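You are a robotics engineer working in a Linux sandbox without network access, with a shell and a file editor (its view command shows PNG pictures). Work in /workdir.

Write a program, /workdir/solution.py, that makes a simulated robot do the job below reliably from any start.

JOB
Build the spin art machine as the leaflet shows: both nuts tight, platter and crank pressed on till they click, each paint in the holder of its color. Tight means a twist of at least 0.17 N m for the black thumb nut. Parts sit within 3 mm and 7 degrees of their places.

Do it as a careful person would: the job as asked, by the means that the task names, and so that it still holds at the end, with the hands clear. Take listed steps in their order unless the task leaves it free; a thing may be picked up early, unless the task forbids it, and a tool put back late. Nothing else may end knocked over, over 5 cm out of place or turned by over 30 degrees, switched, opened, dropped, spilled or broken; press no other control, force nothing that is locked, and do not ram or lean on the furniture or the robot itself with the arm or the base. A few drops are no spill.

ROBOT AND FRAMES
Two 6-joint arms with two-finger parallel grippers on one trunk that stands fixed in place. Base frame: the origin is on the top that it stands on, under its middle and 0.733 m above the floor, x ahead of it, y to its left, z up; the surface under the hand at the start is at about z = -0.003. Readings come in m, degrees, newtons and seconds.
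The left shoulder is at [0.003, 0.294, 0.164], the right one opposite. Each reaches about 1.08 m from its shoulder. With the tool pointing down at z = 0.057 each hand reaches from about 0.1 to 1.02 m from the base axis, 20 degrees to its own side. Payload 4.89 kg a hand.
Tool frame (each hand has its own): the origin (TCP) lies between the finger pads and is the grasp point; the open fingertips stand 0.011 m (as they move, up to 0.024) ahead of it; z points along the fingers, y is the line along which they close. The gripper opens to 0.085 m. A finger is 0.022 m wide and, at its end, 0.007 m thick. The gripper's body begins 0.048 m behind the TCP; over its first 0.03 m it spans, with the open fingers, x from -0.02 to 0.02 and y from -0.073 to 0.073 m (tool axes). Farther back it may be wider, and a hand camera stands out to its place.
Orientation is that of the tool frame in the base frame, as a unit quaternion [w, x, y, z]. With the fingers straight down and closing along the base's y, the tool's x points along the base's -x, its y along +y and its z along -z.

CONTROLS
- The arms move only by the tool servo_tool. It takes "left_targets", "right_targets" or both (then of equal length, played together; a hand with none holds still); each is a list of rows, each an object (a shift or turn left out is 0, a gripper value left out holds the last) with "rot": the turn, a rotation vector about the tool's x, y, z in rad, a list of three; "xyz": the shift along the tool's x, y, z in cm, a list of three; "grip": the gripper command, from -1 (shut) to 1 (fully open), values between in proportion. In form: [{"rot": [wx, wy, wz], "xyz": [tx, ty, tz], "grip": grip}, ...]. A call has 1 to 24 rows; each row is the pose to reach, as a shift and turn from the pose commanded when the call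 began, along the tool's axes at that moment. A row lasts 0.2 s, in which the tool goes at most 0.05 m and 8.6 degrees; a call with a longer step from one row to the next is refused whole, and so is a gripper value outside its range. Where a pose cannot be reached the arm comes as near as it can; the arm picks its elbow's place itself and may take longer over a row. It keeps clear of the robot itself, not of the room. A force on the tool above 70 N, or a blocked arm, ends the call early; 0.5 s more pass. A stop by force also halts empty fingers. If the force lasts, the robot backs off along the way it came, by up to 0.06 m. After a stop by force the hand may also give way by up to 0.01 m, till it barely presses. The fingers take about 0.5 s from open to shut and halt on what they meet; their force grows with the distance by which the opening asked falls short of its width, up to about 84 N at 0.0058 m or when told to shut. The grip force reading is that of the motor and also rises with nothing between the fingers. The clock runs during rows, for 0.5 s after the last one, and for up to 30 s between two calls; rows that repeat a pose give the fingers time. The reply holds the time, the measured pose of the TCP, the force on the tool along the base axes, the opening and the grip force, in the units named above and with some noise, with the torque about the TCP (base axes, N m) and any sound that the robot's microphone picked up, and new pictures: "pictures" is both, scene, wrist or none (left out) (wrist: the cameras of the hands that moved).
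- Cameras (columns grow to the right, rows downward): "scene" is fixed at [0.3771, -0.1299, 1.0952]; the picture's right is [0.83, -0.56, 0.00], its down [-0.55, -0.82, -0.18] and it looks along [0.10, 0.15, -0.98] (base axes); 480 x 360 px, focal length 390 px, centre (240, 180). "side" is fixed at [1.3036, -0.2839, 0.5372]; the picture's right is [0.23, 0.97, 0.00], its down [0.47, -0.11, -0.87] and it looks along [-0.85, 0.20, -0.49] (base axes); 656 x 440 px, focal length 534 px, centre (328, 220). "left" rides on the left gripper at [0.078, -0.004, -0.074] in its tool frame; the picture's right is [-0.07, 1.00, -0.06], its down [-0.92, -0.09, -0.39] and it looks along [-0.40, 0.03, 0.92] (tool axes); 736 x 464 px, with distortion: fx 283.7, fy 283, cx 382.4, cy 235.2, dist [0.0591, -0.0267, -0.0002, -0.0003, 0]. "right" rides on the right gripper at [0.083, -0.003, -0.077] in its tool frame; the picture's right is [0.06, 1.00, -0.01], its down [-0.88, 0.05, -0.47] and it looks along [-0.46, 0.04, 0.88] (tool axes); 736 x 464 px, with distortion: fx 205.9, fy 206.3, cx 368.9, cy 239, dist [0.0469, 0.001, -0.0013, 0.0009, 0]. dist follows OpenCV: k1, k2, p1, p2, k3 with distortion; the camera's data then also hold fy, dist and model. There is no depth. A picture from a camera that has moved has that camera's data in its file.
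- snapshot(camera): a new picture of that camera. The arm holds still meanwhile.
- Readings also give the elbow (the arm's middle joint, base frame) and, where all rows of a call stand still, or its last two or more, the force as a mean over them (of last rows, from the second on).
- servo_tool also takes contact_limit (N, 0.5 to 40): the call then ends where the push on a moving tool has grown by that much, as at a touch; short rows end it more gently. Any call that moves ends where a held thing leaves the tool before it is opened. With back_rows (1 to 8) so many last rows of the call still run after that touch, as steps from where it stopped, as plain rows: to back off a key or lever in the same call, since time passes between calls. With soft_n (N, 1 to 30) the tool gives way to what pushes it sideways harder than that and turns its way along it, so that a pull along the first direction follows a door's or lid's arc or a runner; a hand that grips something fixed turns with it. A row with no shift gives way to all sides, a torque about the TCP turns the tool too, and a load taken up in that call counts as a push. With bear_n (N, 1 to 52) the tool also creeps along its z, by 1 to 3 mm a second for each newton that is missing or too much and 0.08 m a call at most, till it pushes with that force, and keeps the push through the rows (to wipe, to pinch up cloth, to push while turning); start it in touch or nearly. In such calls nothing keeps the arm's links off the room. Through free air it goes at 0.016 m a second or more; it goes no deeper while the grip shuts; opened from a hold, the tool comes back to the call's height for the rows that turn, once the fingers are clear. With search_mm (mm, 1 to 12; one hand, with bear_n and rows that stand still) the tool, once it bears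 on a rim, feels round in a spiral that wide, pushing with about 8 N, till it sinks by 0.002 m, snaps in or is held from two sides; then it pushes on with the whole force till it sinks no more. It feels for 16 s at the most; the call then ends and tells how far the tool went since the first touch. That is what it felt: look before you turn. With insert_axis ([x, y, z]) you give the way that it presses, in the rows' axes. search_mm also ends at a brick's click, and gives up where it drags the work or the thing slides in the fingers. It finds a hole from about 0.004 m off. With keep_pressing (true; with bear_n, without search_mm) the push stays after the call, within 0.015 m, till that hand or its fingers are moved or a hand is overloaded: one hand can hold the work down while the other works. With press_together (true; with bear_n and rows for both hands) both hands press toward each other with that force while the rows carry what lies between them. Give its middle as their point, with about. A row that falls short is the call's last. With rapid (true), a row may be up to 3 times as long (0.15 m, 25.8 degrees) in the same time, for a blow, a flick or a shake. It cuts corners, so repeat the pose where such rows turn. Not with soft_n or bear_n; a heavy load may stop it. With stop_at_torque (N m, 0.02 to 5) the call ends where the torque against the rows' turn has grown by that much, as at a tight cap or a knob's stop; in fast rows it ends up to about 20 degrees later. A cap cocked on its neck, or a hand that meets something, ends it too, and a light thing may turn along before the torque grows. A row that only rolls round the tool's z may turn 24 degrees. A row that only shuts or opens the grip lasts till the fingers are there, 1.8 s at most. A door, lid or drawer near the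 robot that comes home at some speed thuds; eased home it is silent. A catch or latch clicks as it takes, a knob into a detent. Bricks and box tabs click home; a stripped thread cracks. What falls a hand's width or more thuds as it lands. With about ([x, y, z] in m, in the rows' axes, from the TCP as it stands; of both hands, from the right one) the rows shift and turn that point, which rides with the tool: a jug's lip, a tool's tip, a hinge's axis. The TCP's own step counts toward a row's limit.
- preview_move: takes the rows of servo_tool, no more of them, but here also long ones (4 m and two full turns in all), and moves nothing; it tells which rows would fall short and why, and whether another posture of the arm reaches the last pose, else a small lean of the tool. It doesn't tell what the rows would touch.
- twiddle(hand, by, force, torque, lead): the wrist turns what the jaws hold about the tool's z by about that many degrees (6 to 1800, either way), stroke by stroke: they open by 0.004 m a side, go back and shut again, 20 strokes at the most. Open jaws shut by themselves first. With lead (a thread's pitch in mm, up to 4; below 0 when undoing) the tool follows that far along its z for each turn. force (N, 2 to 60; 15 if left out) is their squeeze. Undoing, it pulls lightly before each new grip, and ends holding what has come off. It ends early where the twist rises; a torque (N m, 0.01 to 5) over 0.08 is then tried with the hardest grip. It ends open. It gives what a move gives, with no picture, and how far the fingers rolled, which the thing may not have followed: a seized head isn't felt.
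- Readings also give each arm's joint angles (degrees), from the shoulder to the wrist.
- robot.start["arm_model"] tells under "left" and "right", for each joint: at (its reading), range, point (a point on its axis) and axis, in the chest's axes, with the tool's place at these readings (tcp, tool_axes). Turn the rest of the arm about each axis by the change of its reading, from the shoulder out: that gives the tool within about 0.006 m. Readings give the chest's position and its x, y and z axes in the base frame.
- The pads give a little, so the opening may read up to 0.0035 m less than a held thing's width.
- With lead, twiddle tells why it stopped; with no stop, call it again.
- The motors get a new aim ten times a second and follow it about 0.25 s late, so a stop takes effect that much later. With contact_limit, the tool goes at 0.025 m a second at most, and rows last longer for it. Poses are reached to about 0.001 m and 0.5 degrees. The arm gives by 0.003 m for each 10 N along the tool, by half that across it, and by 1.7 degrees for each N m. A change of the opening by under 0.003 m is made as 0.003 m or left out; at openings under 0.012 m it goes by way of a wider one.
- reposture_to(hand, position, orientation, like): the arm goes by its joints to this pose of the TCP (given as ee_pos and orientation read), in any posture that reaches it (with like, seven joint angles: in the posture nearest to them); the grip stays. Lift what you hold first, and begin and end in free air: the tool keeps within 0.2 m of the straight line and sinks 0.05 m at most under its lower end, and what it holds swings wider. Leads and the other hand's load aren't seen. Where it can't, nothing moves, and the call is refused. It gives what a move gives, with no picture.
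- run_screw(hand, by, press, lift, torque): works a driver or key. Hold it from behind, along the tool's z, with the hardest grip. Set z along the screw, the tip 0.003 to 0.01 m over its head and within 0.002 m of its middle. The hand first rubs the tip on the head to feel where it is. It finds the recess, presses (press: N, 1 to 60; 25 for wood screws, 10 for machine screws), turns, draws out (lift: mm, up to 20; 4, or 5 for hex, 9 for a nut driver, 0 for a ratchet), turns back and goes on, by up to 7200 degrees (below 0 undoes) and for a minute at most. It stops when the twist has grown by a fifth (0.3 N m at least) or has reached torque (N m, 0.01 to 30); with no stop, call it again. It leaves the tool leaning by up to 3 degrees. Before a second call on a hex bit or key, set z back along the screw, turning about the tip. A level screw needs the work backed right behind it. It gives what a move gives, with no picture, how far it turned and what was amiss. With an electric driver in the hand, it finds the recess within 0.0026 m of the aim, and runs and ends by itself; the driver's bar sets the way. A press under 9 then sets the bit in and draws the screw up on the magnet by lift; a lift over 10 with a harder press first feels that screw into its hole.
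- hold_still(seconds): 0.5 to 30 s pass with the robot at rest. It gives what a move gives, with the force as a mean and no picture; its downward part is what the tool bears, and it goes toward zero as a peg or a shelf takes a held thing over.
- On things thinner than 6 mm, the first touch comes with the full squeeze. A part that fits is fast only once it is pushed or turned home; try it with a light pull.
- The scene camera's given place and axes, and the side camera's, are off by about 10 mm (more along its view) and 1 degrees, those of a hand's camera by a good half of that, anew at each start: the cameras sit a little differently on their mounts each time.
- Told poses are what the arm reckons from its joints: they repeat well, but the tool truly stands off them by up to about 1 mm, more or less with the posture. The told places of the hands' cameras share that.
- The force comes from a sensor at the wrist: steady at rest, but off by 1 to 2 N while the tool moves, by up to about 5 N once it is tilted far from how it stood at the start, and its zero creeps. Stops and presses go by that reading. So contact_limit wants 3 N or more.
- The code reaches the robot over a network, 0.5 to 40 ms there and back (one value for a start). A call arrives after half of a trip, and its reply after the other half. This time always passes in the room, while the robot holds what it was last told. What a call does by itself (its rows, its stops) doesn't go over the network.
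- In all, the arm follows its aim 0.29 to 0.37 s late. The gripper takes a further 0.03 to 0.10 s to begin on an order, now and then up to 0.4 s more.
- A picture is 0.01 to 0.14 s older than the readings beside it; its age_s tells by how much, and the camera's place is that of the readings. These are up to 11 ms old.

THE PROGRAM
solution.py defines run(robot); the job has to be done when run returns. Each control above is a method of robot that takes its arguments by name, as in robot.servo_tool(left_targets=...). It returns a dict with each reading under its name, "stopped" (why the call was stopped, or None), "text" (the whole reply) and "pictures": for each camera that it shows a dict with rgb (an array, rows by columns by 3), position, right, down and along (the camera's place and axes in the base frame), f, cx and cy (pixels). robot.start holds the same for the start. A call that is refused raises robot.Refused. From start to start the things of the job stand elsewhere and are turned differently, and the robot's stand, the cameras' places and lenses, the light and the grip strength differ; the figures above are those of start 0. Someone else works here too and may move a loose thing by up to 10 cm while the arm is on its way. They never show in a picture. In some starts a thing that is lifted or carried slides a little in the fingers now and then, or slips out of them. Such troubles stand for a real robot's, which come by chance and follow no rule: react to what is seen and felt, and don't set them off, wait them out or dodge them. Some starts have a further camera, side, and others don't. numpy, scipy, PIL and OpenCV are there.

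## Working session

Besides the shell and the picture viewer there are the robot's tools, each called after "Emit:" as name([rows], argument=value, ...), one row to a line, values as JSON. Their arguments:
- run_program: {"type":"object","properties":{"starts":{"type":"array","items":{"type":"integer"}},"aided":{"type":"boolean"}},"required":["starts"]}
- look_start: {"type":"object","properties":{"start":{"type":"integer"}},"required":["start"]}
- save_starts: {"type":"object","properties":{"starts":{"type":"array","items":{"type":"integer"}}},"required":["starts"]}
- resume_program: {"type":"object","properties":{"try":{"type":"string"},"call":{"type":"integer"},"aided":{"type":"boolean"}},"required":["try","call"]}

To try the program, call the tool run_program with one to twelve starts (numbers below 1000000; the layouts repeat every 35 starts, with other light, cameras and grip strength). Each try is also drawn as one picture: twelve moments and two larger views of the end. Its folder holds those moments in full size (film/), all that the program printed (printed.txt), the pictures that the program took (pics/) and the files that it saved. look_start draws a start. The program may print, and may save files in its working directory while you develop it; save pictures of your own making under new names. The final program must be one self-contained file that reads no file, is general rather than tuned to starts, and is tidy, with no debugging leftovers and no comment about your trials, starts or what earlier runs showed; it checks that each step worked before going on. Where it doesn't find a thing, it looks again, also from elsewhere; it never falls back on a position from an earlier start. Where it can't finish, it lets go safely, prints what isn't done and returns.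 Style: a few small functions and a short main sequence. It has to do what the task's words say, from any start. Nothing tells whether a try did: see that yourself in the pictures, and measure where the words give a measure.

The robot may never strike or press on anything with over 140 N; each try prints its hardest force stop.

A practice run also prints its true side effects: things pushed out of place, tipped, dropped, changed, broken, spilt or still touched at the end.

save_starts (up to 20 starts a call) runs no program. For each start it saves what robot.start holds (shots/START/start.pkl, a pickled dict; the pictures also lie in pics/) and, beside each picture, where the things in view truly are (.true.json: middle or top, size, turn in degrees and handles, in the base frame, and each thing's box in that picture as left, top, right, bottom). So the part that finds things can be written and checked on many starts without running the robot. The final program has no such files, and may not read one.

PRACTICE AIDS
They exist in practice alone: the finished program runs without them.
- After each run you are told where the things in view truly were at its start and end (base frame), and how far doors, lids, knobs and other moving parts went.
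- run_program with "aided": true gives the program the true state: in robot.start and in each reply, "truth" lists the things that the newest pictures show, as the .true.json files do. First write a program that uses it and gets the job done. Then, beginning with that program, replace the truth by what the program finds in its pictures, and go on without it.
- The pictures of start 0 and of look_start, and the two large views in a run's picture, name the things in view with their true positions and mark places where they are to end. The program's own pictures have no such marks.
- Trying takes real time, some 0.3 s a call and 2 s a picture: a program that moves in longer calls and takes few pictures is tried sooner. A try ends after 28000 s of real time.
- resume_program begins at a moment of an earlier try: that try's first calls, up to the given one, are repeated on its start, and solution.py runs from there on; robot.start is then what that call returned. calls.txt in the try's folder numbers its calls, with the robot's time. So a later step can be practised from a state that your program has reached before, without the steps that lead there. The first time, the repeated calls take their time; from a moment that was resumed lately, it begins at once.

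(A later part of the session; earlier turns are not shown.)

```bash
cd /workdir/dev; ls; wc -l src/*; cat src/f_job.py
```

```text
all.txt
build.py
cal
cal4.pkl
collect.py
ed.py
exp1.py
gaps.py
geofit.py
geofit2.py
geofit3.py
ims0.pkl
ims1.pkl
leaf.py
leaf2.py
lg
lib0.py
m0.png
m1.png
m2.png
mont.py
o0
o1
off.py
ov.py
par.sh
plan.py
prelude.py
reh.py
rh
rv.py
show.py
src
src_bak1
src_bak2
src_bak3
src_bak4
t1.py
t10.py
t11.py
t12.py
t13.py
t14.py
t2.py
t20.py
t21.py
t22.py
t23.py
t24.py
t25.py
t26.py
t27.py
t28.py
t29.py
t3.py
t30.py
t31.py
t32.py
t33.py
t34.py
t35.py
t36.py
t4.py
t5.py
t6.py
t7.py
t8.py
t9.py
tr.py
v.png
v2.png
vw.py
  248 src/a_geom.py
  197 src/b_arm.py
  314 src/c_vision.py
  113 src/d_parts.py
  313 src/e_bench.py
  453 src/f_job.py
 1638 total
# ---------------------------------------------------------------- taking and setting down

APPROACH, PLAY, TOUCH, STEEPEST = 0.04, 0.01, 6, 62
IN_HAND = (0.002, 0.002, 0.004, 0.05, 0.15, 0.05)


def can_fit(part, grip, pitch):
    return grip is part.grips[0] and abs(pitch) <= 45


def in_the_way(leaflet, arm, tool):
    """How far the arm comes within the leaflet's margin on its way to this pose."""
    return max(arm.crowding(at, [leaflet], 0.03) for at in (tool, shift(z=0.08) @ tool @ shift(z=-APPROACH)))


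def plan_seat(bench, arm, load, gap):
    """The price of the best turn at which this arm can put a part that it holds so on its seat, and that turn."""
    obstacles = [body for body in bench.obstacles(arm) if body.name != load.name]
    tools = {yaw: bench.seat(load.name) @ turn(Z, yaw) @ inverse(load.frame) for yaw in PARTS[load.name].turns}
    middle = bench.base.point(y=-40)
    return cheapest([(abs(arm.roll(tool)) / 400 - 4 * (middle - tool[:3, 3]) @ tool[:3, 0] + 1, yaw)
                     for yaw, tool in tools.items()],
                    lambda yaw: 3 * sum(arm.crowding(shift(z=z) @ tools[yaw], obstacles, gap) for z in (0, 0.06)))


def plan_grasp(bench, body, leaflet_price=0.8):
    """The best way to take a part: the arm, the tool's pose, the grip and the pitch."""
    part, seat_prices, choices = PARTS[body.name], {}, []
    obstacles = {arm: [replace(b, margin=0) if b is body else b for b in bench.obstacles(arm) if b.name != "leaflet"]
                 for arm in bench.arms}
    for grip in part.grips:
        for tool, pitch, price in grip.holds(body):
            price += tilt(tool @ DOWN) / 50 + abs(pitch) / 25 + 8 * abs(tool[2, 1]) + bench.random.uniform(0, 0.3)
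            price += (bench.regrip_price - 1) * (not can_fit(part, grip, pitch))
            price += 9 * (not -40 < pitch < 63) + 5 * (not -40 < pitch < 76)
            choices += [(price + 10 * norm(tool[:2, 3] - arm.hub[:2]), (arm, tool, grip, pitch))
                        for arm in bench.arms if tilt(tool @ DOWN) < STEEPEST + 1]

    def surcharge(choice):
        arm, tool, grip, pitch = choice
        gap, load = grip.width * body.scale + PLAY, body.at(inverse(tool) @ body.frame)
        price = np.interp(arm.crowding(tool, obstacles[arm], gap), (0, 1.5, 1000), (0, 4.5, 8000))
        if price > 100:
            return 3 * price
        price += 8 * sum(norm((tried - tool) * (1, 1, 1, 20)) < 0.3 for tried in bench.tried_holds)
        if can_fit(part, grip, pitch):
            key = arm, pitch, len(part.turns) == 1 and load.frame[0, 0] > 0
            if key not in seat_prices:
                seat_prices[key] = min(bench.regrip_price, plan_seat(bench, arm, load, gap)[0])
            price += seat_prices[key]
        price += leaflet_price * in_the_way(bench.leaflet, arm, tool)
        price += 0.5 * arm.crowding(tool, [b for b in obstacles[arm] if b.margin], gap, extra=0.003)
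        return price + 3 * arm.crowding(tool @ shift(z=-APPROACH), obstacles[arm], gap)

    c, choice = cheapest(choices, surcharge)
    log('grasp', body.name, 'at', body.position.round(4), 'tilt %.0f' % tilt(body.frame), choice[0].side, 'cost %.1f' % c, 'pitch', choice[3], 'tooltilt %.0f' % tilt(choice[1] @ DOWN), 'gripz', choice[2].z, 'crowd %.1f' % choice[0].crowding(choice[1], obstacles[choice[0]], choice[2].width * body.scale + PLAY), 'leaf %.0f' % choice[0].crowding(choice[1], [bench.leaflet]))  #D
    return choice


def slide_leaflet(bench, goal):
    """Takes the leaflet by its edge and slides it over the table to the goal."""
    spots = [(x, 0.28) for x in np.linspace(-0.195, 0.195, 5)] + [*itertools.product((-0.195, 0.195), (0.1, 0.2))]
    edge = [shift(x, y, -0.001) @ turn(X, 90) @ turn(Y, pitch) @ turn(Z, flip) @ shift(z=-tip_reach(0))
            for x, y in spots for pitch in range(-90, 91, 15) for flip in (0, 180)]
    room = {arm: [body for body in bench.obstacles(arm) if body.name != "leaflet"] for arm in bench.arms}
    choices = [(bench.random.random() + 40 * hold[1, 3] + tilt(bench.leaflet.frame @ hold @ DOWN) / 10, (arm, hold))
               for arm in bench.arms for hold in edge]
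    price, (arm, hold) = cheapest(choices, lambda choice: max(
        choice[0].crowding(sheet.frame @ choice[1] @ shift(z=z), [sheet, prop_of(sheet), *room[choice[0]]], 0.05)
        for sheet in (bench.leaflet, goal) for z in (0, -APPROACH)))
    log('slide leaflet', arm.side, 'cost %.1f' % price, hold[:2, 2:].round(2).ravel(), 'by', (goal.middle - bench.leaflet.middle).round(3), round(angle_between(goal.frame, bench.leaflet.frame)))  #D
    if price > 30:
        raise Trouble("the leaflet is out of reach")
    bench.go(arm, bench.leaflet.frame @ hold @ shift(z=-APPROACH), 0.05)
    if arm.move(bench.leaflet.frame @ hold, step=0.004, contact_limit=TOUCH):
        raise Trouble("the fingers met something on their way to the leaflet")
    arm.set_gap(0)
    log('  gap %.1f' % (arm.gap / MM), arm.read('wrist_force'), view=arm.look(), bodies=[bench.leaflet])  #D
    if arm.grips:
        arm.move(goal.frame @ hold, step=0.003, contact_limit=15)
        bench.leaflet = goal.at(arm.tool @ inverse(hold))
    log('  gap %.1f' % (arm.gap / MM), arm.read('wrist_force'), arm.reply['stopped'])  #D
    release(arm, 0.05)
    bench.refind_leaflet()


def restore_leaflet(bench):
    def astray():
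        return norm(bench.leaflet.points() - bench.leaflet_home.points(), axis=1).max() > 0.03

    bench.refind_leaflet()
    if astray():
        slide_leaflet(bench, bench.leaflet_home)
    if astray():
        raise Trouble("the leaflet is not back in its place")


def make_room(bench, body, tight_grasp):
    """Slides the leaflet, which stands in the upper arm's way to a part, as little as will do."""
    home, grasps = bench.leaflet_home, ((0, plan_grasp(bench, body, 0)), (3, tight_grasp))
    solids = [bench.board, *bench.loose.values(), Body("trunk", TRUNK)]
    solids += [Body("arm's foot", ARM_FOOT, pose(arm.hub * (1, 1, 0))) for arm in bench.arms]
    places = [(1, bench.base.point(x, 0, 60)) for x in (-POST_X, POST_X)]
    places += [(0.1, other.middle + 0.02 * Z) for other in bench.loose.values()]
    choices = [(extra + 100 * np.hypot(x, y) + abs(yaw) / 3,
                (grasp, home.at(shift(x, y) @ turned_about(home.frame, turn(Z, yaw), home.middle))))
               for x, y in itertools.product(np.linspace(-0.1, 0.1, 21), repeat=2) for yaw in (0, -6, 6, -12, 12)
               for extra, grasp in grasps]

    def surcharge(choice):
        (taker, tool, _, _), sheet = choice
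        stand = [sheet, prop_of(sheet)]
        foot = stand[1].points()
        if any(solid.distance(foot).min() < 0.004 for solid in solids) or in_the_way(sheet, taker, tool) > 20:
            return np.inf
        price = in_the_way(sheet, taker, tool) + in_the_way(replace(sheet, margin=0.03), taker, tool) / 5
        price += sum(arm.crowding(arm.rest, stand) for arm in bench.arms)
        return price + sum(weight * min(arm.crowding(arm.rolled(place, -Z, 0), stand) for arm in bench.arms)
                           for weight, place in places)

    c, choice = cheapest(choices, surcharge)
    log('make room cost %.1f' % c)  #D
    if choice:
        slide_leaflet(bench, choice[1])


def lift(bench, arm):
    """Lifts the held part, and first draws it out from under the bridge or the splash guard."""
    roofs = [body for body in bench.machine() if body.shape in (BRIDGE, GUARD)]
    column = arm.held.points()[:, None] + np.arange(0.008, 0.08, 0.002)[:, None] * Z
    ways = [(by, by * np.r_[way, 0]) for by in np.arange(0, 0.09, 0.01) for way in circle(np.arange(12) * np.pi / 6)]
    out = cheapest(ways, lambda way: sum(roof.distance(column + way).min() < 0 for roof in roofs))[1]
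    if out.any():
        log('  drawing out', out.round(3))  #D
        arm.move(pose(out + 0.004 * unit(out) + 0.002 * Z) @ arm.tool, step=0.004, contact_limit=TOUCH)
    arm.move(shift(z=0.03) @ arm.tool, step=0.01)


def pick(bench, name):
    """Takes a loose part. Gives the arm, and whether the part can go to its seat as it is held."""
    part, body = PARTS[name], bench.locate(name)
    grasp = arm, tool, grip, pitch = plan_grasp(bench, body)
    if in_the_way(bench.leaflet, arm, tool) > bench.leaflet.margin / MM:
        make_room(bench, body, grasp)
        body = bench.locate(name)
        arm, tool, grip, pitch = plan_grasp(bench, body)
    if in_the_way(bench.leaflet, arm, tool) > 30:
        raise Trouble(f"the {name} is out of reach")
    width = grip.width * body.scale
    bench.go(arm, tool @ shift(z=-APPROACH), width + PLAY)
    view = arm.look()
    seen = fit(body, [view], (3, 2, 2), (0.001, 0.001), pose())
    log('  before grasp %.2f' % presence(seen, [view], part.colour), ((seen.position - body.position) / MM).round(1), view=view, bodies=[body])  #D
    if presence(seen, [view], part.colour) < 0.25 or norm(seen.position - body.position) > 0.002:
        raise Trouble(f"the {name} has moved")
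    bench.tried_holds.append(tool)
    arm.move(tool, step=0.004, contact_limit=TOUCH)
    short = (inverse(arm.tool) @ tool)[2, 3]
    log('  short by %.1f' % (short / MM), arm.reply['stopped'])  #D
    if short > 0.003:
        raise Trouble(f"the fingers met something on their way to the {name}")
    arm.set_gap(width - 0.0025 if part.soft else 0)
    log('  gap %.1f of %.1f' % (arm.gap / MM, width / MM), arm.read('gripper_force'), arm.read('wrist_force'))  #D
    if not (arm.grips and abs(arm.gap - width) < 0.0025):
        raise Trouble(f"the fingers missed the {name}")
    arm.load = bench.loose.pop(name).at(shift(z=short) @ inverse(tool) @ body.frame)
    lift(bench, arm)
    return arm, can_fit(part, grip, pitch) and plan_seat(bench, arm, arm.load, width + PLAY)[0] < bench.regrip_price


def check_load(view):
    """Makes sure that the held part is still there, and has at most sunk a little between the pads."""
    arm, tool = view.arm, view.hand.frame
    held, colour = arm.load.at(tool @ arm.load.frame), PARTS[arm.load.name].colour
    sunk = [held.at(shift(z=-drop) @ held.frame) for drop in (0, 0.002, 0.004)]
    kept = max(presence(fit(body, [view], (3, 2, 2), np.divide(IN_HAND, 8), tool), [view], colour) for body in sunk)
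    log('  load %.2f' % kept, 'gap %.1f' % (arm.gap / MM), arm.read('gripper_force'), view=view, bodies=[held])  #D
    if not arm.grips:
        raise Trouble(f"the {held.name} is no longer in the fingers")
    if kept > SURE:
        return
    slides = [held.at(shift(z=-drop) @ tool @ turned_about(arm.load.frame, turn(Y, pitch), 0.015 * Z))
              for drop in (0, 0.004, 0.008, -0.004) for pitch in (0, -8, 8)]
    slides = [fit(body, [view], slack=IN_HAND, about=tool) for body in slides]
    sureness, slid = top([(presence(body, [view], colour), body) for body in slides])[0]
    aside = norm(np.cross(slid.position - held.position, unit(view.eye - held.position)))
    tipped = tilt(inverse(held.frame) @ slid.frame)
    log('  slid? %.2f' % sureness, ((slid.position - held.position) @ tool[:3, :3] / MM).round(1), 'aside %.1f tip %.1f' % (aside / MM, tipped))  #D
    if sureness > kept + 0.2 and (aside > 0.003 or tipped > 6):
        arm.load = slid.at(inverse(tool) @ slid.frame)
        raise Trouble(f"the {held.name} has slid in the fingers")


def release(arm, by=PLAY):
    """Opens the fingers a little and draws them back."""
    arm.load = None
    arm.set_gap(arm.gap + by)
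    with suppress(Trouble):
        arm.move(arm.tool @ shift(z=-APPROACH), step=0.01)


def ways_to_rest(load):
    """How a held part can be let go, lying or about upright: a price, its turn and the tool's turn to take it again."""
    def price_lying(rest):
        tool = rest @ inverse(load.frame)
        return np.ptp(load.at(rest).bounds[:, 2]) / MM + 100 * abs(tool[2, 1]) + tilt(tool @ DOWN) / 20

    lying = min((turn(X, 90) @ turn(Z, spin) for spin in range(0, 360, 3)), key=price_lying)
    ways = [(30, lying, turn(Z, 90) @ DOWN @ turn(Y, -36))]
    lean, upright = max(0, tilt(inverse(load.frame) @ DOWN) - STEEPEST), load.at(pose())
    if lean < 0.7 * heading((upright.middle[2], load.shape[0].r * load.scale)):
        ways.append((0, turn(unit(np.cross(Z, load.frame[2, :3])), lean), DOWN))
    return ways


def set_down(bench, arm):
    """Puts the held part on a free spot of the board from which it is easily taken again."""
    load, things, obstacles, choices = arm.load, bench.things(), bench.obstacles(arm), []
    spots = bench.board.to_world(at_height(bench.random.uniform(-1, 1, (600, 2)) * (370, 115), 0))
    room = np.min([body.distance(spots) for body in things], 0).clip(0, 0.12)
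    prices = 10 * norm(spots - bench.base.position, axis=1) - 100 * room
    places = [(prices[i], pose(spots[i]) @ turn(Z, yaw))
              for i in np.argsort(prices)[:60:3] for yaw in range(0, 360, 20)]
    for extra, rest, again in ways_to_rest(load):
        rest = pose(-np.r_[load.at(rest).middle[:2], load.at(rest).bounds[0, 2]]) @ rest
        choices += [(price + extra, (place @ rest, place @ shift(z=0.03) @ again)) for price, place in places]

    def surcharge(choice):
        frame, again = choice
        tool, points = frame @ inverse(load.frame), load.at(frame).points()
        price = sum(max(0, 0.03 - body.distance(points).min()) for body in things)
        price += bench.board.distance(at_height(points[:, :2], bench.board.position[2])).max()
        crowding = sum(arm.crowding(tool @ shift(z=z), obstacles, arm.gap + PLAY) for z in (0, -APPROACH))
        return price / MM + 3 * crowding + min(30, arm.crowding(again, obstacles, extra=0.015))

    c, (frame, _) = cheapest(choices, surcharge)
    tool = frame @ inverse(load.frame)
    log('set down', load.name, frame[:3, 3].round(3), 'cost %.1f tilt %.0f tooltilt %.0f' % (c, tilt(frame), tilt(tool @ DOWN)))  #D
    bench.go(arm, shift(z=0.025) @ tool)
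    arm.move(shift(z=-0.001) @ tool, step=0.002, contact_limit=4)
    log('  at %.1f' % ((arm.tool[2, 3] - tool[2, 3]) / MM), arm.read('wrist_force'))  #D
    bench.loose[load.name] = load.at(frame)
    release(arm)


# ---------------------------------------------------------------- building

def insert(bench, arm):
    """Lowers the held part onto its seat; feels for the hole, or turns the teeth into mesh, where it is held up."""
    name, part = arm.load.name, PARTS[arm.load.name]
    free = part.entry - part.seat[2]

    def over(height):
        return shift(z=height * MM) @ bench.seat(name) @ turn(Z, yaw) @ inverse(arm.load.frame)

    def height():
        return (arm.held.position[2] - bench.seat(name)[2, 3]) / bench.base.scale

    yaw = plan_seat(bench, arm, arm.load, arm.gap + PLAY)[1]
    check_load(bench.hover(arm, lambda: over(free + 22)))
    arm.move(over(free + 8), step=0.01)
    view = arm.look()
    check_load(view)
    bench.track_base([view])
    arm.move(over(free + 6), step=0.01)
    for attempt in range(5):
        rest = (part.stands_off - 1.5 - height()) * bench.base.scale
        arm.move(shift(z=rest) @ arm.tool, step=0.002, contact_limit=TOUCH)
        log('  lowered to %.1f' % height(), arm.read('wrist_force'), 'off', ((arm.held.position - bench.seat(name)[:3, 3]) / MM)[:2].round(1))  #D
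        if height() < min(part.stands_off + (2.3 if attempt < 2 else 6), free - 1.5):
            return
        down = (-arm.tool[2, :3]).tolist()
        if "gear" in name and height() < 14:
            turns = (1 + attempt / 2) * np.r_[0:9:1.5, 9:-9:-1.5, -9:1:3]
            arm.follow([turned_about(arm.tool, turn(Z, by), arm.held.position) for by in turns], bear_n=4,
                       insert_axis=down)
        else:
            arm.send([{}] * 2, bear_n=10, search_mm=3, insert_axis=down)
        log('  felt to %.1f' % height(), arm.reply['stopped'], 'off', ((arm.held.position - bench.seat(name)[:3, 3]) / MM)[:2].round(1))  #D
    raise Trouble(f"the {name} does not go down on its seat")


def place(bench, name):
    """Brings a part to its seat, by way of the board as often as it takes to hold it right."""
    for _ in range(5):
        arm, ready = pick(bench, name)
        if ready:
            for either in bench.arms:
                either.clicks = 0
            insert(bench, arm)
            bench.loose[name] = arm.held
            release(arm)
            if not bench.confirm(name, arm):
                raise Trouble(f"the {name} is not on its seat")
            return
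        set_down(bench, arm)
    raise Trouble(f"the {name} cannot be held right")


def reach_over(bench, point, gap, rolls):
    """Brings the arm that suits best over a point, fingers down, with room at the first of the rolls that has it."""
    position = point + tip_reach(gap) * Z
    choices = [(10 * norm(point[:2] - arm.hub[:2]), (arm, span)) for arm in bench.arms for span in rolls]
    c, (arm, span) = cheapest(choices, lambda choice: max(choice[0].crowding(
        choice[0].rolled(position, -Z, roll), bench.obstacles(choice[0]), gap) for roll in choice[1]))
    log('reach over', arm.side, 'cost %.1f' % c, span)  #D
    local = bench.base.to_model(position)
    bench.hover(arm, lambda: arm.rolled(bench.base.to_world(local) + 0.03 * Z, -Z, span[0]), gap)
    return arm, arm.rolled(bench.base.to_world(local), -Z, span[0])


def touch(bench, arm, tool):
    """Feels for a top with the shut fingers, near this pose. Gives its height in the base's model."""
    arm.move(shift(z=0.008) @ tool, 0, step=0.01)
    arm.move(shift(z=-0.01) @ tool, step=0.001, contact_limit=4)
    return bench.base.to_model(apply(arm.tool, tip_reach(0) * Z))[2]


def press_home(bench, name):
    """Presses on the part's hub, harder and harder, till it clicks."""
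    top_z = PARTS[name].seat[2] + max(piece.z1 for piece in PARTS[name].shape if not piece.x)
    arm, tool = reach_over(bench, bench.base.point(*PARTS[name].seat[:2], top_z + 1), 0,
                           [(roll,) for roll in (0, 45, -45, 90, -90)])
    before = touch(bench, arm, tool)
    log('  top at %.2f' % (before - top_z), arm.read('wrist_force'), 'clicks', [a.clicks for a in bench.arms])  #D
    for force in 20, 35, 45, 52, 52:
        arm.send([{}] * 8, bear_n=force)
        log('  pressed', force, arm.read('wrist_force'), arm.reply.get('heard'))  #D
        clicked = any(either.clicks for either in bench.arms)
        if clicked:
            break
    after = touch(bench, arm, tool)
    log('  top at %.2f' % (after - top_z), arm.read('wrist_force'))  #D
    arm.move(shift(z=0.04) @ tool, step=0.02)
    if not clicked and before - after < 0.8:
        raise Trouble(f"the {name} has not clicked")


def hold_base(bench, worker, x):
    """The other hand presses on the bridge, away from the post at x, so that the base cannot turn."""
    arm = next(other for other in bench.arms if other is not worker)
    obstacles = bench.obstacles(arm)[:-1] + [worker.envelope(worker.tool)]
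    choices = [(10 * norm(lean + Z) - 5 * share, arm.rolled(bench.base.point(-share * x, 0, BRIDGE_TOP + 8)
                                                            - tip_reach(0) * lean, lean, roll))
               for share in (0.66, 0.18) for lean in LEANS for roll in range(-150, 151, 30)]
    c, tool = cheapest(choices, lambda choice: arm.crowding(choice, obstacles, 0))
    log('hold', arm.side, 'cost %.1f tilt %.0f' % (c, tilt(tool @ DOWN)))  #D
    arm.travel(shift(z=0.005) @ tool, obstacles, 0)
    if not arm.move(shift(z=-0.015) @ tool, step=0.002, contact_limit=TOUCH):
        raise Trouble("the holding hand finds no bridge")
    arm.send([{}] * 5, bear_n=12, keep_pressing=True, insert_axis=(-tool[2, :3]).tolist())
    log('  holds with', arm.read('wrist_force'))  #D
    return arm, obstacles


def tighten(bench, name):
    """Runs a nut down its post till it takes the twist, while the other hand holds the machine."""
    x, _, seat_z = PARTS[name].seat
    arm, tool = reach_over(bench, bench.base.point(x, 0, seat_z + NUT[0].z1 + 6), 0, [(-75, 0, 75, 140, -140)])
    rise = touch(bench, arm, tool) - seat_z - NUT[0].z1
    log('  nut stands off %.2f' % rise)  #D
    arm.move(shift(z=0.012) @ tool, step=0.01)
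    arm.set_gap(0.034)
    grip = shift(z=-NUT[0].z1 * bench.base.scale) @ tool
    if rise < -3 or arm.move(grip, step=0.003, contact_limit=TOUCH):
        raise Trouble(f"the {name} is not on its post")
    holder, obstacles = hold_base(bench, arm, x)
    for _ in range(6):
        arm.reply = arm.robot.twiddle(hand=arm.side, by=1800, force=20, torque=0.25, lead=1)
        log('  twiddle', arm.reply.get('fingers rolled'), arm.reply.get('strokes'), arm.reply['stopped'], 'sunk %.1f' % ((grip[2, 3] - arm.tool[2, 3]) / MM), arm.reply.get('heard'), arm.reply[holder.side + '_wrist_force'])  #D
        if arm.reply["stopped"]:
            break
        arm.move(shift(z=grip[2, 3] - arm.tool[2, 3]) @ arm.tool)
    tight = "torque asked" in str(arm.reply["stopped"])
    arm.move(shift(z=0.012) @ tool, step=0.01)
    holder.move(holder.tool @ shift(z=-APPROACH), step=0.02)
    holder.travel(holder.rest, obstacles)
    arm.set_gap(0)
    rise = touch(bench, arm, tool) - seat_z - NUT[0].z1
    log('  nut stands off %.2f' % rise)  #D
    arm.move(shift(z=0.03) @ tool, step=0.02)
    if not tight or abs(rise) > 2:
        raise Trouble(f"the {name} is not tight")


def back_off(bench):
    """After a mishap: sets down what is held, and frees and lifts the fingers."""
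    for arm in sorted(bench.arms, key=lambda a: bool(a.load)):
        if arm.load and arm.grips:
            with suppress(Trouble):
                arm.move(shift(z=0.05) @ arm.tool, step=0.005)
        elif arm.load or arm.tool[2, 3] < bench.base.position[2] + 0.12:
            if arm.load:
                fall = arm.held.bounds[0, 2] - bench.board.position[2]
                bench.loose[arm.load.name] = arm.held.at(shift(z=-fall) @ arm.held.frame)
            release(arm)
        if arm.stops_near(arm.tool) > 2:
            arm.unfold()
        if arm.load:
            set_down(bench, arm)


def persist(bench, step, *arguments):
    """Tries a step till it works."""
    for attempt in range(10):
        try:
            if attempt:
                back_off(bench)
            return step(bench, *arguments)
        except (Trouble, bench.arms[0].robot.Refused) as trouble:
            print(f"Trying again: {trouble}")
            log('TROUBLE', trouble)  #D
    raise Hopeless("too many mishaps")


def assemble(bench, name, finish):
    if not bench.confirm(name):
        place(bench, name)
    if finish:
        finish(bench, name)


def clear_up(bench):
    """Puts the leaflet back if it was moved, and takes the hands clear. Gives what could not be done."""
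    chores = [("putting the leaflet back", restore_leaflet)] * (bench.leaflet is not bench.leaflet_home)
    for chore, *step in chores + [(f"parking the {arm.side} arm", Bench.park, arm) for arm in bench.arms]:
        try:
            persist(bench, *step)
        except Hopeless:
            yield chore


STEPS = {"purple gear": None, "green gear": None, "orange gear": None, "bridge": None,
         "first nut": tighten, "second nut": tighten, "splash guard": None, "crank": press_home, "platter": press_home,
         "red paint": None, "yellow paint": None, "blue paint": None}


def run(robot):
    bench, left_to_do = Bench(robot), list(STEPS)
    hook(robot, bench, left_to_do)  #D
    try:
        if not bench.loose:  #D
            persist(bench, Bench.get_to_know)  #U
        while left_to_do:
            log('=====', left_to_do[0], save=(bench, left_to_do))  #D
            persist(bench, assemble, left_to_do[0], STEPS[left_to_do[0]])
            left_to_do.pop(0)
    except Hopeless as reason:
        print(f"Giving up: {reason}")
        with suppress(Hopeless):
            persist(bench, back_off)
    left_to_do += clear_up(bench)
    print(f"Not done: {', '.join(left_to_do)}." if left_to_do else "The spin art machine is built.")
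```

```bash
cd /workdir/dev; cat src/e_bench.py
```

```text
# ---------------------------------------------------------------- the bench

CALIBRATING = (0.02, 0.02, 0.01, 0.002, 0.002, 0.1, 0.04, 0.008, 0.008, 0.012, 0.015, 0.015, 0.015)
LEANS = [-Z] + [-(turn(Z, way) @ turn(Y, by))[:3, 2] for by in (14, 27, 40) for way in range(0, 360, 30)]
ALL_ROUND = -135, -45, 45, 135
SURE, LIKELY = 0.5, 0.36


def coolness(view):
    return np.log((view.image[..., 2] + 8) / (view.image[..., 0] + 8))


def paleness(view):
    return np.log(view.image[..., 1] + 8) - coolness(view) / 2


def levelled(body):
    return body.at(pose(body.position) @ turn(Z, heading(body.frame[:3, 0])))


def prop_of(leaflet):
    return Body("leaflet", LEAFLET_PROP, leaflet.frame @ inverse(LEAFLET_LEAN), margin=0.01)


def fit_base(base, far, near, slack):
    """Fits the plate's outline, then tells its ends apart by what stands on it."""
    plate = replace(base, shape=BASE[:1])
    for views in far or near, far + near:
        plate = fit(plate, views, (12, 10, 8, 6, 4, 3), slack)
    ways = [replace(plate, shape=BASE[1:], frame=turned_about(plate.frame, turn(Z, by), plate.middle))
            for by in (0, 180)]
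    base = replace(max(ways, key=lambda way: support(way, near)), shape=BASE)
    return levelled(fit(base, far + near, (6, 5, 4, 3, 2, 2), slack))


class Bench:
    """The arms and all that is known of the workplace. Fitted parts are kept in the base's frame."""

    def __init__(self, robot):
        self.arms = [Arm(robot, side) for side in ("left", "right")]
        self.base = Body("base", BASE, shift(z=0.022), 0.96 * MM, 0.0015)
        self.board = Body("work board", BOARD, shift(z=0.008), margin=0.0015)
        self.leaflet = self.leaflet_home = Body("leaflet", LEAFLET, LEAFLET_LEAN, margin=0.01)
        self.loose, self.fitted, self.false_leads, self.tried_holds = {}, {}, [], []
        self.seats = {name: part.seat for name, part in PARTS.items()}
        self.random = np.random.default_rng(0)

    @property
    def regrip_price(self):
        """The price of setting a part down to take it anew. It grows with the holds that have been tried on it."""
        return 7 * max(1, len(self.tried_holds) - 2)

    def machine(self):
        return [self.base] + [body.at(self.base.frame @ body.frame) for body in self.fitted.values()]

    def things(self):
        return [*self.machine(), self.leaflet, *self.loose.values()]

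    def ground(self):
        return [self.board, replace(self.board, name="table", shape=TABLE)]

    def obstacles(self, arm):
        room = [*self.ground(), prop_of(self.leaflet), Body("trunk", TRUNK, margin=0.02)]
        return room + self.things() + [other.envelope(other.rest) for other in self.arms if other is not arm]

    def park(self, arm):
        if norm(arm.tool[:3, 3] - arm.rest[:3, 3]) > 0.02:
            arm.travel(arm.rest, self.obstacles(arm))

    def go(self, arm, goal, gap=None):
        for other in self.arms:
            if other is not arm:
                self.park(other)
        arm.travel(goal, self.obstacles(arm), gap)

    def inspect(self, point, distance, arms=None, rolls=(-110, 0, 110), pointing=-Z):
        """Pictures of a point from all round, by whichever free arm gets there best."""
        obstacles = {arm: self.obstacles(arm) for arm in arms or self.arms}
        choices = [(10 * norm(point[:2] - arm.hub[:2]) + 10 * norm(lean - pointing) + 100 * more,
                    (arm, point - (distance + more) * lean, lean))
                   for arm in obstacles for lean in LEANS for more in (0, 0.04, 0.09, 0.16)]
        c, (arm, place, lean) = cheapest(choices, lambda choice: max(
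            choice[0].crowding(choice[0].rolled(*choice[1:], roll), obstacles[choice[0]], WIDE, 0.01)
            for roll in np.linspace(rolls[0], rolls[-1], 5)))
        log('inspect', point.round(3), arm.side, 'cost %.0f dist %.2f' % (c, norm(place - point)), lean.round(2))  #D
        rolls, views = sorted(rolls, reverse=bool(arm.roll(arm.tool) > 0)), []
        first = np.clip(arm.roll(arm.tool), min(rolls), max(rolls))
        self.go(arm, arm.rolled(place, lean, first), None if arm.load else WIDE)
        for roll in rolls:
            arm.spin(roll)
            views.append(arm.look())
        return views

    def look_from_above(self):
        """First pictures, from above anything that may stand on the table."""
        views = []
        for arm in sorted(self.arms, key=lambda a: -a.sign * a.tool[1, 3]):
            arm.move(shift(z=0.42 - arm.tool[2, 3]) @ arm.tool, WIDE)
            arm.move(arm.rolled(np.array([0.36, -arm.sign * 0.18, 0.42]) + self.random.normal(0, 0.005, 3), -Z, 0))
        for arm, roll in itertools.product(self.arms, ALL_ROUND):
            arm.spin(roll + self.random.uniform(-15, 15))
            views.append(arm.look())
        return views

    def find_leaflet(self, views):
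        behind = -self.base.frame[:3, 1] * np.sign(self.base.frame[:3, 1] @ self.base.position)
        sheet = scan(views, coolness, self.leaflet.at(shift(z=self.base.position[2] - 0.027) @ LEAFLET_LEAN),
                     self.base.position + 0.27 * behind, heading(behind) - 90 + np.arange(-30, 31, 2))
        self.leaflet = fit(sheet, views, (12, 10, 8, 6, 4, 3), LEVEL, prop_of(sheet).frame)
        log('leaflet', prop_of(self.leaflet).position.round(3), heading(self.leaflet.frame[:3, 0]).round(), '%.2f' % support(self.leaflet, views))  #D
        self.choose_rests()

    def refind_leaflet(self):
        expected, views = self.leaflet, self.inspect(prop_of(self.leaflet).point(y=-200), 0.36, None, ALL_ROUND)
        with suppress(Trouble):
            self.find_leaflet(views)
        log('  expected', prop_of(expected).position.round(3), '%.2f' % support(expected, views), view=views[1], bodies=[expected])  #D
        if support(self.leaflet, views) < 0.3:
            self.leaflet = expected
            self.choose_rests()

    def choose_rests(self):
        """Each arm rests high and to its own side, but with its shoulder well clear of the leaflet."""
        for arm in self.arms:
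            obstacles = self.obstacles(arm) + [replace(self.leaflet, margin=0.035)]
            rests = [(-out / 5, arm.rolled(arm.hub + apply(turn(Z, -arm.sign * out), (0.27, arm.sign * 0.134, 0.39)),
                                           -Z, 0)) for out in range(-25, 26, 5)]
            arm.rest = cheapest(rests, lambda rest: arm.crowding(rest, obstacles))[1]

    def calibrate(self, arm, far):
        """Finds the camera's true mount, and the base's pose and size, from shifted and tilted views of the base."""
        out = unit((self.base.position - arm.hub) * (1, 1, 0))
        near = [view for x in (-80, 80) for view in self.inspect(self.base.point(x, -20), 0.17, [arm])]
        for way in -75, 75:
            near += self.inspect(self.base.point(y=-20), 0.16, [arm], (-55, 55), apply(turn(Z, way), 0.5 * out) - Z)
        base = fit_base(self.base, [view for view in far if view.arm is arm], near, CALIBRATING)
        log('calibrated', arm.side, (arm.mount * 1e3).round(), base.point(y=-20).round(4), '%.4f' % (base.scale * 1e3), '%.2f' % support(base, near))  #D
        if support(base, near) < LIKELY:
            arm.mount = np.zeros(6)
            raise Trouble(f"the {arm.side} camera does not make out the base")
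        self.base = base
        return near

    def find_board(self, views):
        level = shift(z=self.base.point(z=-PLATE)[2])
        mat = scan(views, coolness, replace(self.board, shape=MAT, frame=level), self.base.position, range(0, 180, 2))
        views = [view.without(self.things()) for view in views]
        mat = fit(mat, views, (8, 6, 4, 2), (0.02, 0.02, 0, 0, 0, 0.1))
        self.board = replace(mat, shape=BOARD)
        points = mat.to_world(self.random.uniform(-1, 1, (400, 3)) * (400, 150, 0))
        for arm in self.arms:
            arm.grey = np.median(np.concatenate([sample(view.image, view.project(points))[view.shows(points)]
                                                 for view in views if view.arm is arm]), 0)

    def match_holders(self, views):
        """Gives each paint the holder of its colour."""
        for name in PAINTS:
            tints = [PAINTS[name](view) * view.clear for view in views]
            rims = {x: self.base.to_world(at_height(14 * circle(np.arange(12)) + (x, HOLDER_Y), 14)) for x in HOLDER_X}
            shown = {x: sum(sample(tint, view.project(rim)).sum() for view, tint in zip(views, tints))
                     for x, rim in rims.items()}
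            log('holder', name, {x: round(v) for x, v in shown.items()})  #D
            self.seats[name] = max(shown, key=shown.get), HOLDER_Y, 0

    def look_over_ends(self, middle):
        ends = sorted((middle + along * self.base.frame[:3, 0] for along in (-0.3, 0.3)), key=lambda end: end[1])
        return [view for arm, end in zip(self.arms[::-1], ends) for view in self.inspect(end, 0.3, [arm], ALL_ROUND)]

    def get_to_know(self):
        """Finds the base, the leaflet, the board and the parts, and calibrates both cameras."""
        views = self.look_from_above()
        self.base = scan(views, paleness, self.base.at(shift(z=self.base.position[2])), 0.5 * X, range(0, 180, 2))
        self.find_leaflet(views)
        views += [view for arm in self.arms for view in self.calibrate(arm, views)]
        views += self.look_over_ends(self.base.point(y=-20) + 0.04 * unit(self.base.position))
        for view in views:
            view.mask_hand()
        self.find_leaflet(views)
        self.leaflet_home = self.leaflet
        self.find_board(views)
        self.match_holders(views)
        log('board', self.board.position.round(4), heading(self.board.frame[:3, 0]).round(1), 'leaflet', (self.leaflet.frame @ inverse(LEAFLET_LEAN))[:2, 3].round(3), heading(self.leaflet.frame[:3, 0]).round())  #D
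        self.take_stock(views)

    def take_stock(self, views):
        """Notes where each loose part lies; each nut is named for the post that it is nearer to."""
        self.loose = {}
        for name in PARTS:
            if name not in self.fitted:
                self.seek(name, views, self.board.position, 0.6, 0)
        nuts = [name for name in self.loose if "nut" in name]
        along_base = sorted(map(self.loose.get, nuts), key=lambda nut: self.base.to_model(nut.middle)[0])
        for name, nut in zip(nuts, along_base):
            self.loose[name] = replace(nut, name=name)

    def relief(self):
        """For each cell of the ground, the height at which a part would lie there."""
        heights = np.full(GROUND.shape[:2], self.board.position[2])
        for body in self.machine():
            flat = body.to_model(at_height(GROUND, 0))[..., :2]
            for piece in (piece for piece in body.shape if piece.r + piece.hx - piece.bore > 30):
                over = piece.distance(at_height(flat, piece.z1)) < 2
                heights[over] = np.maximum(heights[over], body.point(z=piece.z1)[2])
        return heights

    def seek(self, name, views, near, radius, effort):
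        """Looks for a part in the pictures and notes the best find. Tells how sure it is."""
        part, best = PARTS[name], (0.0, None)
        body = Body(name, part.shape, scale=self.base.scale)
        allowed = (norm(GROUND - near[:2], axis=-1) < radius) & (self.board.distance(at_height(GROUND, 0)) < 0.2)
        for lead in [spot for whose, spot in self.false_leads if whose == name and not effort]:
            allowed &= norm(GROUND - lead[:2], axis=-1) > 0.02
        covers = [self.leaflet] + [other for other in self.loose.values() if other.name != name]
        covers += [other for other in self.machine()[1:] if PARTS[other.name].colour == part.colour]
        covers += [replace(self.base, shape=(replace(HOLDERS[0], x=self.seats[paint][0]),))
                   for paint in PAINTS if part.colour in (PAINTS[paint], BLACK)]
        views = [view.without(covers) for view in views]
        size = min(0.09, np.ptp(body.points(), axis=0).mean())
        for spot in patches(views, map(part.colour, views), self.relief() + 0.01, size, allowed)[:4 if effort else 7]:
            seeing = sorted(views, key=lambda view: norm((view.eye - spot) * (1, 1, 0.5)) - view.shows([spot])[0])[:3]
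            best = top([best, self.recognise(body, spot, seeing, effort)])[0]
            log('  seek', name, spot[:2].round(3), '%.2f' % best[0], best[1] and (best[1].middle.round(4), round(tilt(best[1].frame))))  #D
            if best[0] > SURE:
                break
        if best[0] > (LIKELY if effort else 0.15):
            self.loose[name] = best[1]
        return best[0]

    def recognise(self, body, spot, views, effort):
        colour, level = PARTS[body.name].colour, self.board.position[2]
        if body.shape is BRIDGE:
            body = fit(scan(views, colour, body.at(shift(z=level)), spot, range(0, 180, 3), 0), views,
                       (10, 8, 6, 4, 3, 2))
            body = fit(levelled(body), views, (2, 2), LEVEL) if tilt(body.frame) < 2 else body
            return rating(body, views, [colour(view) for view in views]), body
        over_base = self.base.distance(np.r_[spot[:2], level]) < 0.005
        heights = np.arange(0, 0.08, 0.005) if over_base else np.array([-0.012, -0.006, 0])
        return Finder(body, colour, spot, level + heights, views, self.ground() + self.machine()).best(effort)

    def locate(self, name):
        """Looks closely where the part was last seen, and over the whole table if it is not there."""
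        for attempt in range(9):
            if name not in self.loose:
                middle = self.board.point(*self.random.uniform(-50, 50, 2))
                self.take_stock(self.inspect(middle, 0.3, None, ALL_ROUND) + self.look_over_ends(middle))
            if name not in self.loose:
                self.false_leads = []
                continue
            last = self.loose[name]
            spot = np.r_[last.middle[:2], max(last.points()[:, 2].min(), self.board.position[2])]
            views = self.inspect(spot, 0.085 + 0.5 * np.ptp(last.points(), axis=0).max() + 0.01 * (attempt % 5))
            del self.loose[name]
            self.seek(name, views, spot, 0.15, 1 + (attempt > 2))
            if name not in self.loose:
                self.false_leads.append((name, spot))
            elif norm(self.loose[name].middle[:2] - spot[:2]) < 0.03:
                return self.loose[name]
        raise Hopeless(f"the {name} is not to be found")

    def seat(self, name):
        return self.base.frame @ pose(np.multiply(self.seats[name], self.base.scale))

    def confirm(self, name, arm=None):
        """Looks whether a part that was last at or over its seat sits on it, and notes it as fitted or as loose."""
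        if name in self.fitted:
            body = self.fitted.pop(name)
            self.loose[name] = body.at(self.base.frame @ body.frame)
        if name not in self.loose or norm((self.loose[name].frame - self.seat(name))[:2, 3]) > 0.03:
            return False
        colour, yaw = PARTS[name].colour, heading((inverse(self.base.frame) @ self.loose[name].frame)[:3, 0])
        body = self.loose[name] = self.loose[name].at(self.seat(name) @ turn(Z, yaw))
        views = self.inspect(body.middle, 0.11 + 0.4 * np.ptp(body.points(), axis=0).max(), arm and [arm], (-70, 70))
        if not self.track_base([view.without([body]) for view in views]):
            self.refind_base(views[0].arm)
        ideal = body.at(shift(z=PARTS[name].stands_off * MM) @ self.seat(name) @ turn(Z, yaw))
        seated, raised = (fit(ideal.at(shift(z=z) @ ideal.frame), views, slack=UPRIGHT) for z in (0, 0.008))
        sureness, body = top([(presence(seated, views, colour), seated),
                              (0.85 * presence(raised, views, colour), raised)])[0]
        off = (body.position - ideal.position) / MM
        log('  confirm %.2f' % sureness, off.round(1), view=views[0], bodies=[body, self.base])  #D
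        if sureness < 0.25 or norm(off[:2]) > 2.5 or off[2] > 3:
            return False
        self.fitted[name] = self.loose.pop(name).at(inverse(self.base.frame) @ ideal.frame)
        self.tried_holds = []
        return True

    def track_base(self, views):
        """Follows the base, which slides easily, in close pictures. Tells whether it was made out."""
        arm = views[0].arm
        views = [view.without(self.machine()[1:] + ([arm.held] if arm.load else [])) for view in views]
        base = fit(self.base, views, (8, 5, 3, 2, 2), LEVEL)
        log('  base moved', ((base.position - self.base.position) / MM).round(1), '%.2f deg sup %.2f' % (angle_between(base.frame, self.base.frame), support(base, views)), view=views[0], bodies=[base])  #D
        if support(base, views) > LIKELY:
            self.base = base
        return self.base is base

    def refind_base(self, arm):
        views = self.inspect(self.base.point(y=-20), 0.28, [arm], ALL_ROUND)
        base = scan(views, paleness, self.base.at(shift(z=self.base.position[2])), self.base.position, range(0, 180, 2))
        base = fit_base(base, [], views, LEVEL)
        log('  base refound', ((base.position - self.base.position) / MM).round(1), '%.1f deg sup %.2f' % (angle_between(base.frame, self.base.frame), support(replace(base, shape=BASE[:1]), views)), view=views[0], bodies=[base])  #D
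        if support(replace(base, shape=BASE[:1]), views) < LIKELY:
            raise Trouble("the base is not to be made out")
        self.base = base

    def hover(self, arm, aim, gap=None):
        """Goes to the pose that aim() gives over the base, and follows the base in a picture from there."""
        self.go(arm, aim(), gap)
        view = arm.look()
        if not self.track_base([view]):
            self.refind_base(arm)
            self.go(arm, aim(), gap)
        return view
```

```bash
cd /workdir/dev; cat src/d_parts.py
```

```text
# ---------------------------------------------------------------- the kit and the workplace, in mm

P = Prism
PIN_X, POST_X, HOLDER_X, HOLDER_Y, PLATE, BRIDGE_TOP = 54.8, 137.6, (-100.3, -55.2, -10.0), -72.2, 15.7, 42.0
HOLDERS = tuple(P(16, 0, 14, x=x, y=HOLDER_Y, bore=12.3) for x in HOLDER_X)
BASE = (P(2, -PLATE, 0, y=-20, hx=155.5, hy=71.7),
        *[P(11.9, 0, 0, x=x) for x in (-PIN_X, 0, PIN_X)],
        *[P(3, 0, height, x=x) for x, height in ((-PIN_X, 25), (0, 39), (PIN_X, 25))],
        *HOLDERS,
        *[P(r, z0, z1, x=x) for x in (-POST_X, POST_X) for r, z0, z1 in ((10, 0, 32), (3, 32, 55))])
BRIDGE = (P(0.5, 0, 10, hx=152, hy=18.7), *[P(9.1, 10, 10, x=x) for x in (-PIN_X, PIN_X)],
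          *[P(2.9, 10, 10, x=x) for x in (-POST_X, 0, POST_X)])
PURPLE = P(17.8, 0, 9, teeth=10), P(8.8, 9, 51.5), P(3.2, 51.5, 60, coloured=False)
GREEN = P(42, 0, 8.3, teeth=26), P(18, 8.3, 18.4, teeth=10), P(8, 18.4, 30.5, bore=2.9)
ORANGE = P(42, 9.5, 17.7, teeth=26), P(11, 0, 9.5), P(8.7, 17.7, 51.5), P(3.2, 51.5, 60, coloured=False)
GUARD = P(52.2, 0, 28.8, bore=48.6), P(48.8, 0, 2.3, bore=9.6)
PLATTER = P(39.4, 0, 4.2), P(7.6, 4.2, 25.3)
DROPPER = P(11.9, 0, 38.4), P(7.3, 42.5, 50.4, coloured=False), P(2.1, 50.4, 60, coloured=False)
NUT = P(12.3, 4.8, 15.6, bore=2.9), P(7.7, 0, 4.8, bore=3.1)
CRANK = P(8.8, 0, 13.3), P(7.6, 0, 33.3, x=33), P(0.3, 0, 7.8, x=16.5, hx=16.5, hy=5.5)

BOARD = (P(0, -100, 0, hx=430, hy=170),)
MAT = (P(0, -1, 0, hx=425, hy=165),)
TABLE = (P(0, -300, -12, hx=3000, hy=3000),)
LEAFLET = (P(0, -2, 0, y=150, hx=210, hy=150),)
LEAFLET_LEAN = shift(y=-0.094) @ turn(X, 62)
LEAFLET_PROP = P(0, 0, 200, y=30, hx=150, hy=30), P(0, 0, 3, hx=210, hy=96)
TRUNK = P(40, 0, 1200), P(60, 0, 110)
ARM_FOOT = (P(80, 0, 230),)
PITCHES = [0] + [sign * by for by in (12, 24, 35, 45, 54, 62, 75, 90, 110, 135) for sign in (1, -1)]


@dataclass(frozen=True)
class Grip:
    """Fingers across an axis: their lowest point, the width between them and the step between closing directions."""
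    z: float
    width: float
    x: float = 0.0
    aside: float = 0.0
    step: int = 15

    def holds(self, body):
        """The tool's poses, each with its pitch against the part's axis and a price for being off centre."""
        first, reach = heading(body.frame[2]) * (self.step < 180), tip_reach(self.width * body.scale)
        for yaw, pitch in itertools.product(first + np.arange(0, 360, self.step), PITCHES):
            for inset in (1, 4, 7.5, 11, 14) if pitch else (11,):
                height = self.z * body.scale + inset * MM * abs(np.sin(np.radians(pitch)))
                crossing = shift(x=self.x * body.scale) @ turn(Z, yaw) @ shift(y=self.aside * body.scale, z=height)
                back = shift(x=np.sign(pitch) * (11 - inset) * MM, z=0.004 * (abs(pitch) > 62) - reach)
                tool = body.frame @ crossing @ DOWN @ turn(Y, pitch) @ back
                if abs(tool[2, 1]) < 0.55:
                    yield tool, pitch, abs(inset - np.interp(abs(pitch), (0, 62, 75), (11, 1, 4))) / 8


class GripFromBelow(Grip):
    """The same for a part that stands on its head, aslant, so that the part can be laid on its side."""

    def holds(self, body):
        for tool, pitch, price in super().holds(body.at(body.frame @ shift(z=2 * self.z * body.scale) @ turn(X, 180))):
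            if 30 < abs(pitch) < 63:
                yield tool, 180 - abs(pitch), price


@dataclass(frozen=True)
class Pinch:
    """Fingers on two faces: the height midway, the thickness and how far the tips go past the axis at x."""
    z: float
    width: float
    x: float = 0.0
    past: float = 3.0

    def holds(self, body):
        middle = body.frame @ shift(self.x * body.scale, 0, self.z * body.scale)
        back = self.past * body.scale - tip_reach(self.width * body.scale)
        for yaw, roll, skew, aside in itertools.product(range(0, 360, 6), (90, -90), (0, 7, -7), (0, 4, -4, 7, -7)):
            tool = middle @ turn(Z, yaw) @ turn(Y, 90) @ turn(Z, roll + skew) @ shift(aside * MM, 0, back)
            yield tool, 90, 2 + abs(aside) / 8 + abs(skew) / 2


@dataclass(frozen=True)
class Part:
    """A part and its seat on the base. It first meets its pin at the height entry, and fits at these turns."""
    shape: tuple
    colour: Colour
    grips: tuple
    seat: tuple
    entry: float
    turns: range = range(0, 360, 15)
    stands_off: float = 0.0
    soft: bool = False


RED, BLACK = Colour(0, 18, (0.4, 0.65)), Colour(0, 360, (0.5, 0.3), (1.1, 0.45))
YELLOW, BLUE = Colour(45, 16, (0.55, 0.8), (0.4, 0.8)), Colour(226, 22, (0.3, 0.55))
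PAINTS = {"red paint": RED, "yellow paint": YELLOW, "blue paint": BLUE}
PARTS = {
    "bridge": Part(BRIDGE, Colour(22, 16, (0.25, 0.5)), (Grip(2, 38.4, step=180),), (0, 0, 32), 60, range(0, 360, 180)),
    "splash guard": Part(GUARD, Colour(191, 24, (0.35, 0.6)), (Grip(10, 4, aside=50.2),), (PIN_X, 0, BRIDGE_TOP), 60),
    "green gear": Part(GREEN, Colour(135, 36, (0.2, 0.4)), (Grip(20, 16), Pinch(4.2, 8.3, past=-27)), (0, 0, 0), 40),
    "purple gear": Part(PURPLE, Colour(268, 28, (0.25, 0.45)), (Grip(28, 17.6),), (PIN_X, 0, 0), 27),
    "platter": Part(PLATTER, Colour(0, 360, (0.24, 0.13), (1.35, 1.7)), (Grip(6, 15.4), Pinch(2.1, 4.2, past=-25)),
                    (PIN_X, 0, 52), 60, stands_off=1.5),
    "crank": Part(CRANK, RED, (Grip(2.5, 17.6, step=180), Grip(10, 15.4, x=33), Grip(15, 15.4, x=33),
                               GripFromBelow(11, 17.6, step=180), Pinch(6.6, 13.3), Pinch(16.6, 33.3, x=33)),
                  (-PIN_X, 0, 52), 60, range(1), stands_off=1.5),
    "orange gear": Part(ORANGE, Colour(27, 14, (0.3, 0.8), (0.5, 1.0)), (Grip(28, 17.6), Pinch(13.6, 8.2, past=-27)),
                        (-PIN_X, 0, 0), 27),
    **{name: Part(DROPPER, PAINTS[name], (Grip(18, 23.8),), (x, HOLDER_Y, 0), 15, soft=True)
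       for name, x in zip(PAINTS, HOLDER_X)},
    **{f"{name} nut": Part(NUT, BLACK, (Grip(2.5, 24.8), GripFromBelow(13, 24.8), Pinch(7.8, 15.6)),
                           (x, 0, BRIDGE_TOP), 55, stands_off=7.0)
       for name, x in (("first", -POST_X), ("second", POST_X))},
}
```

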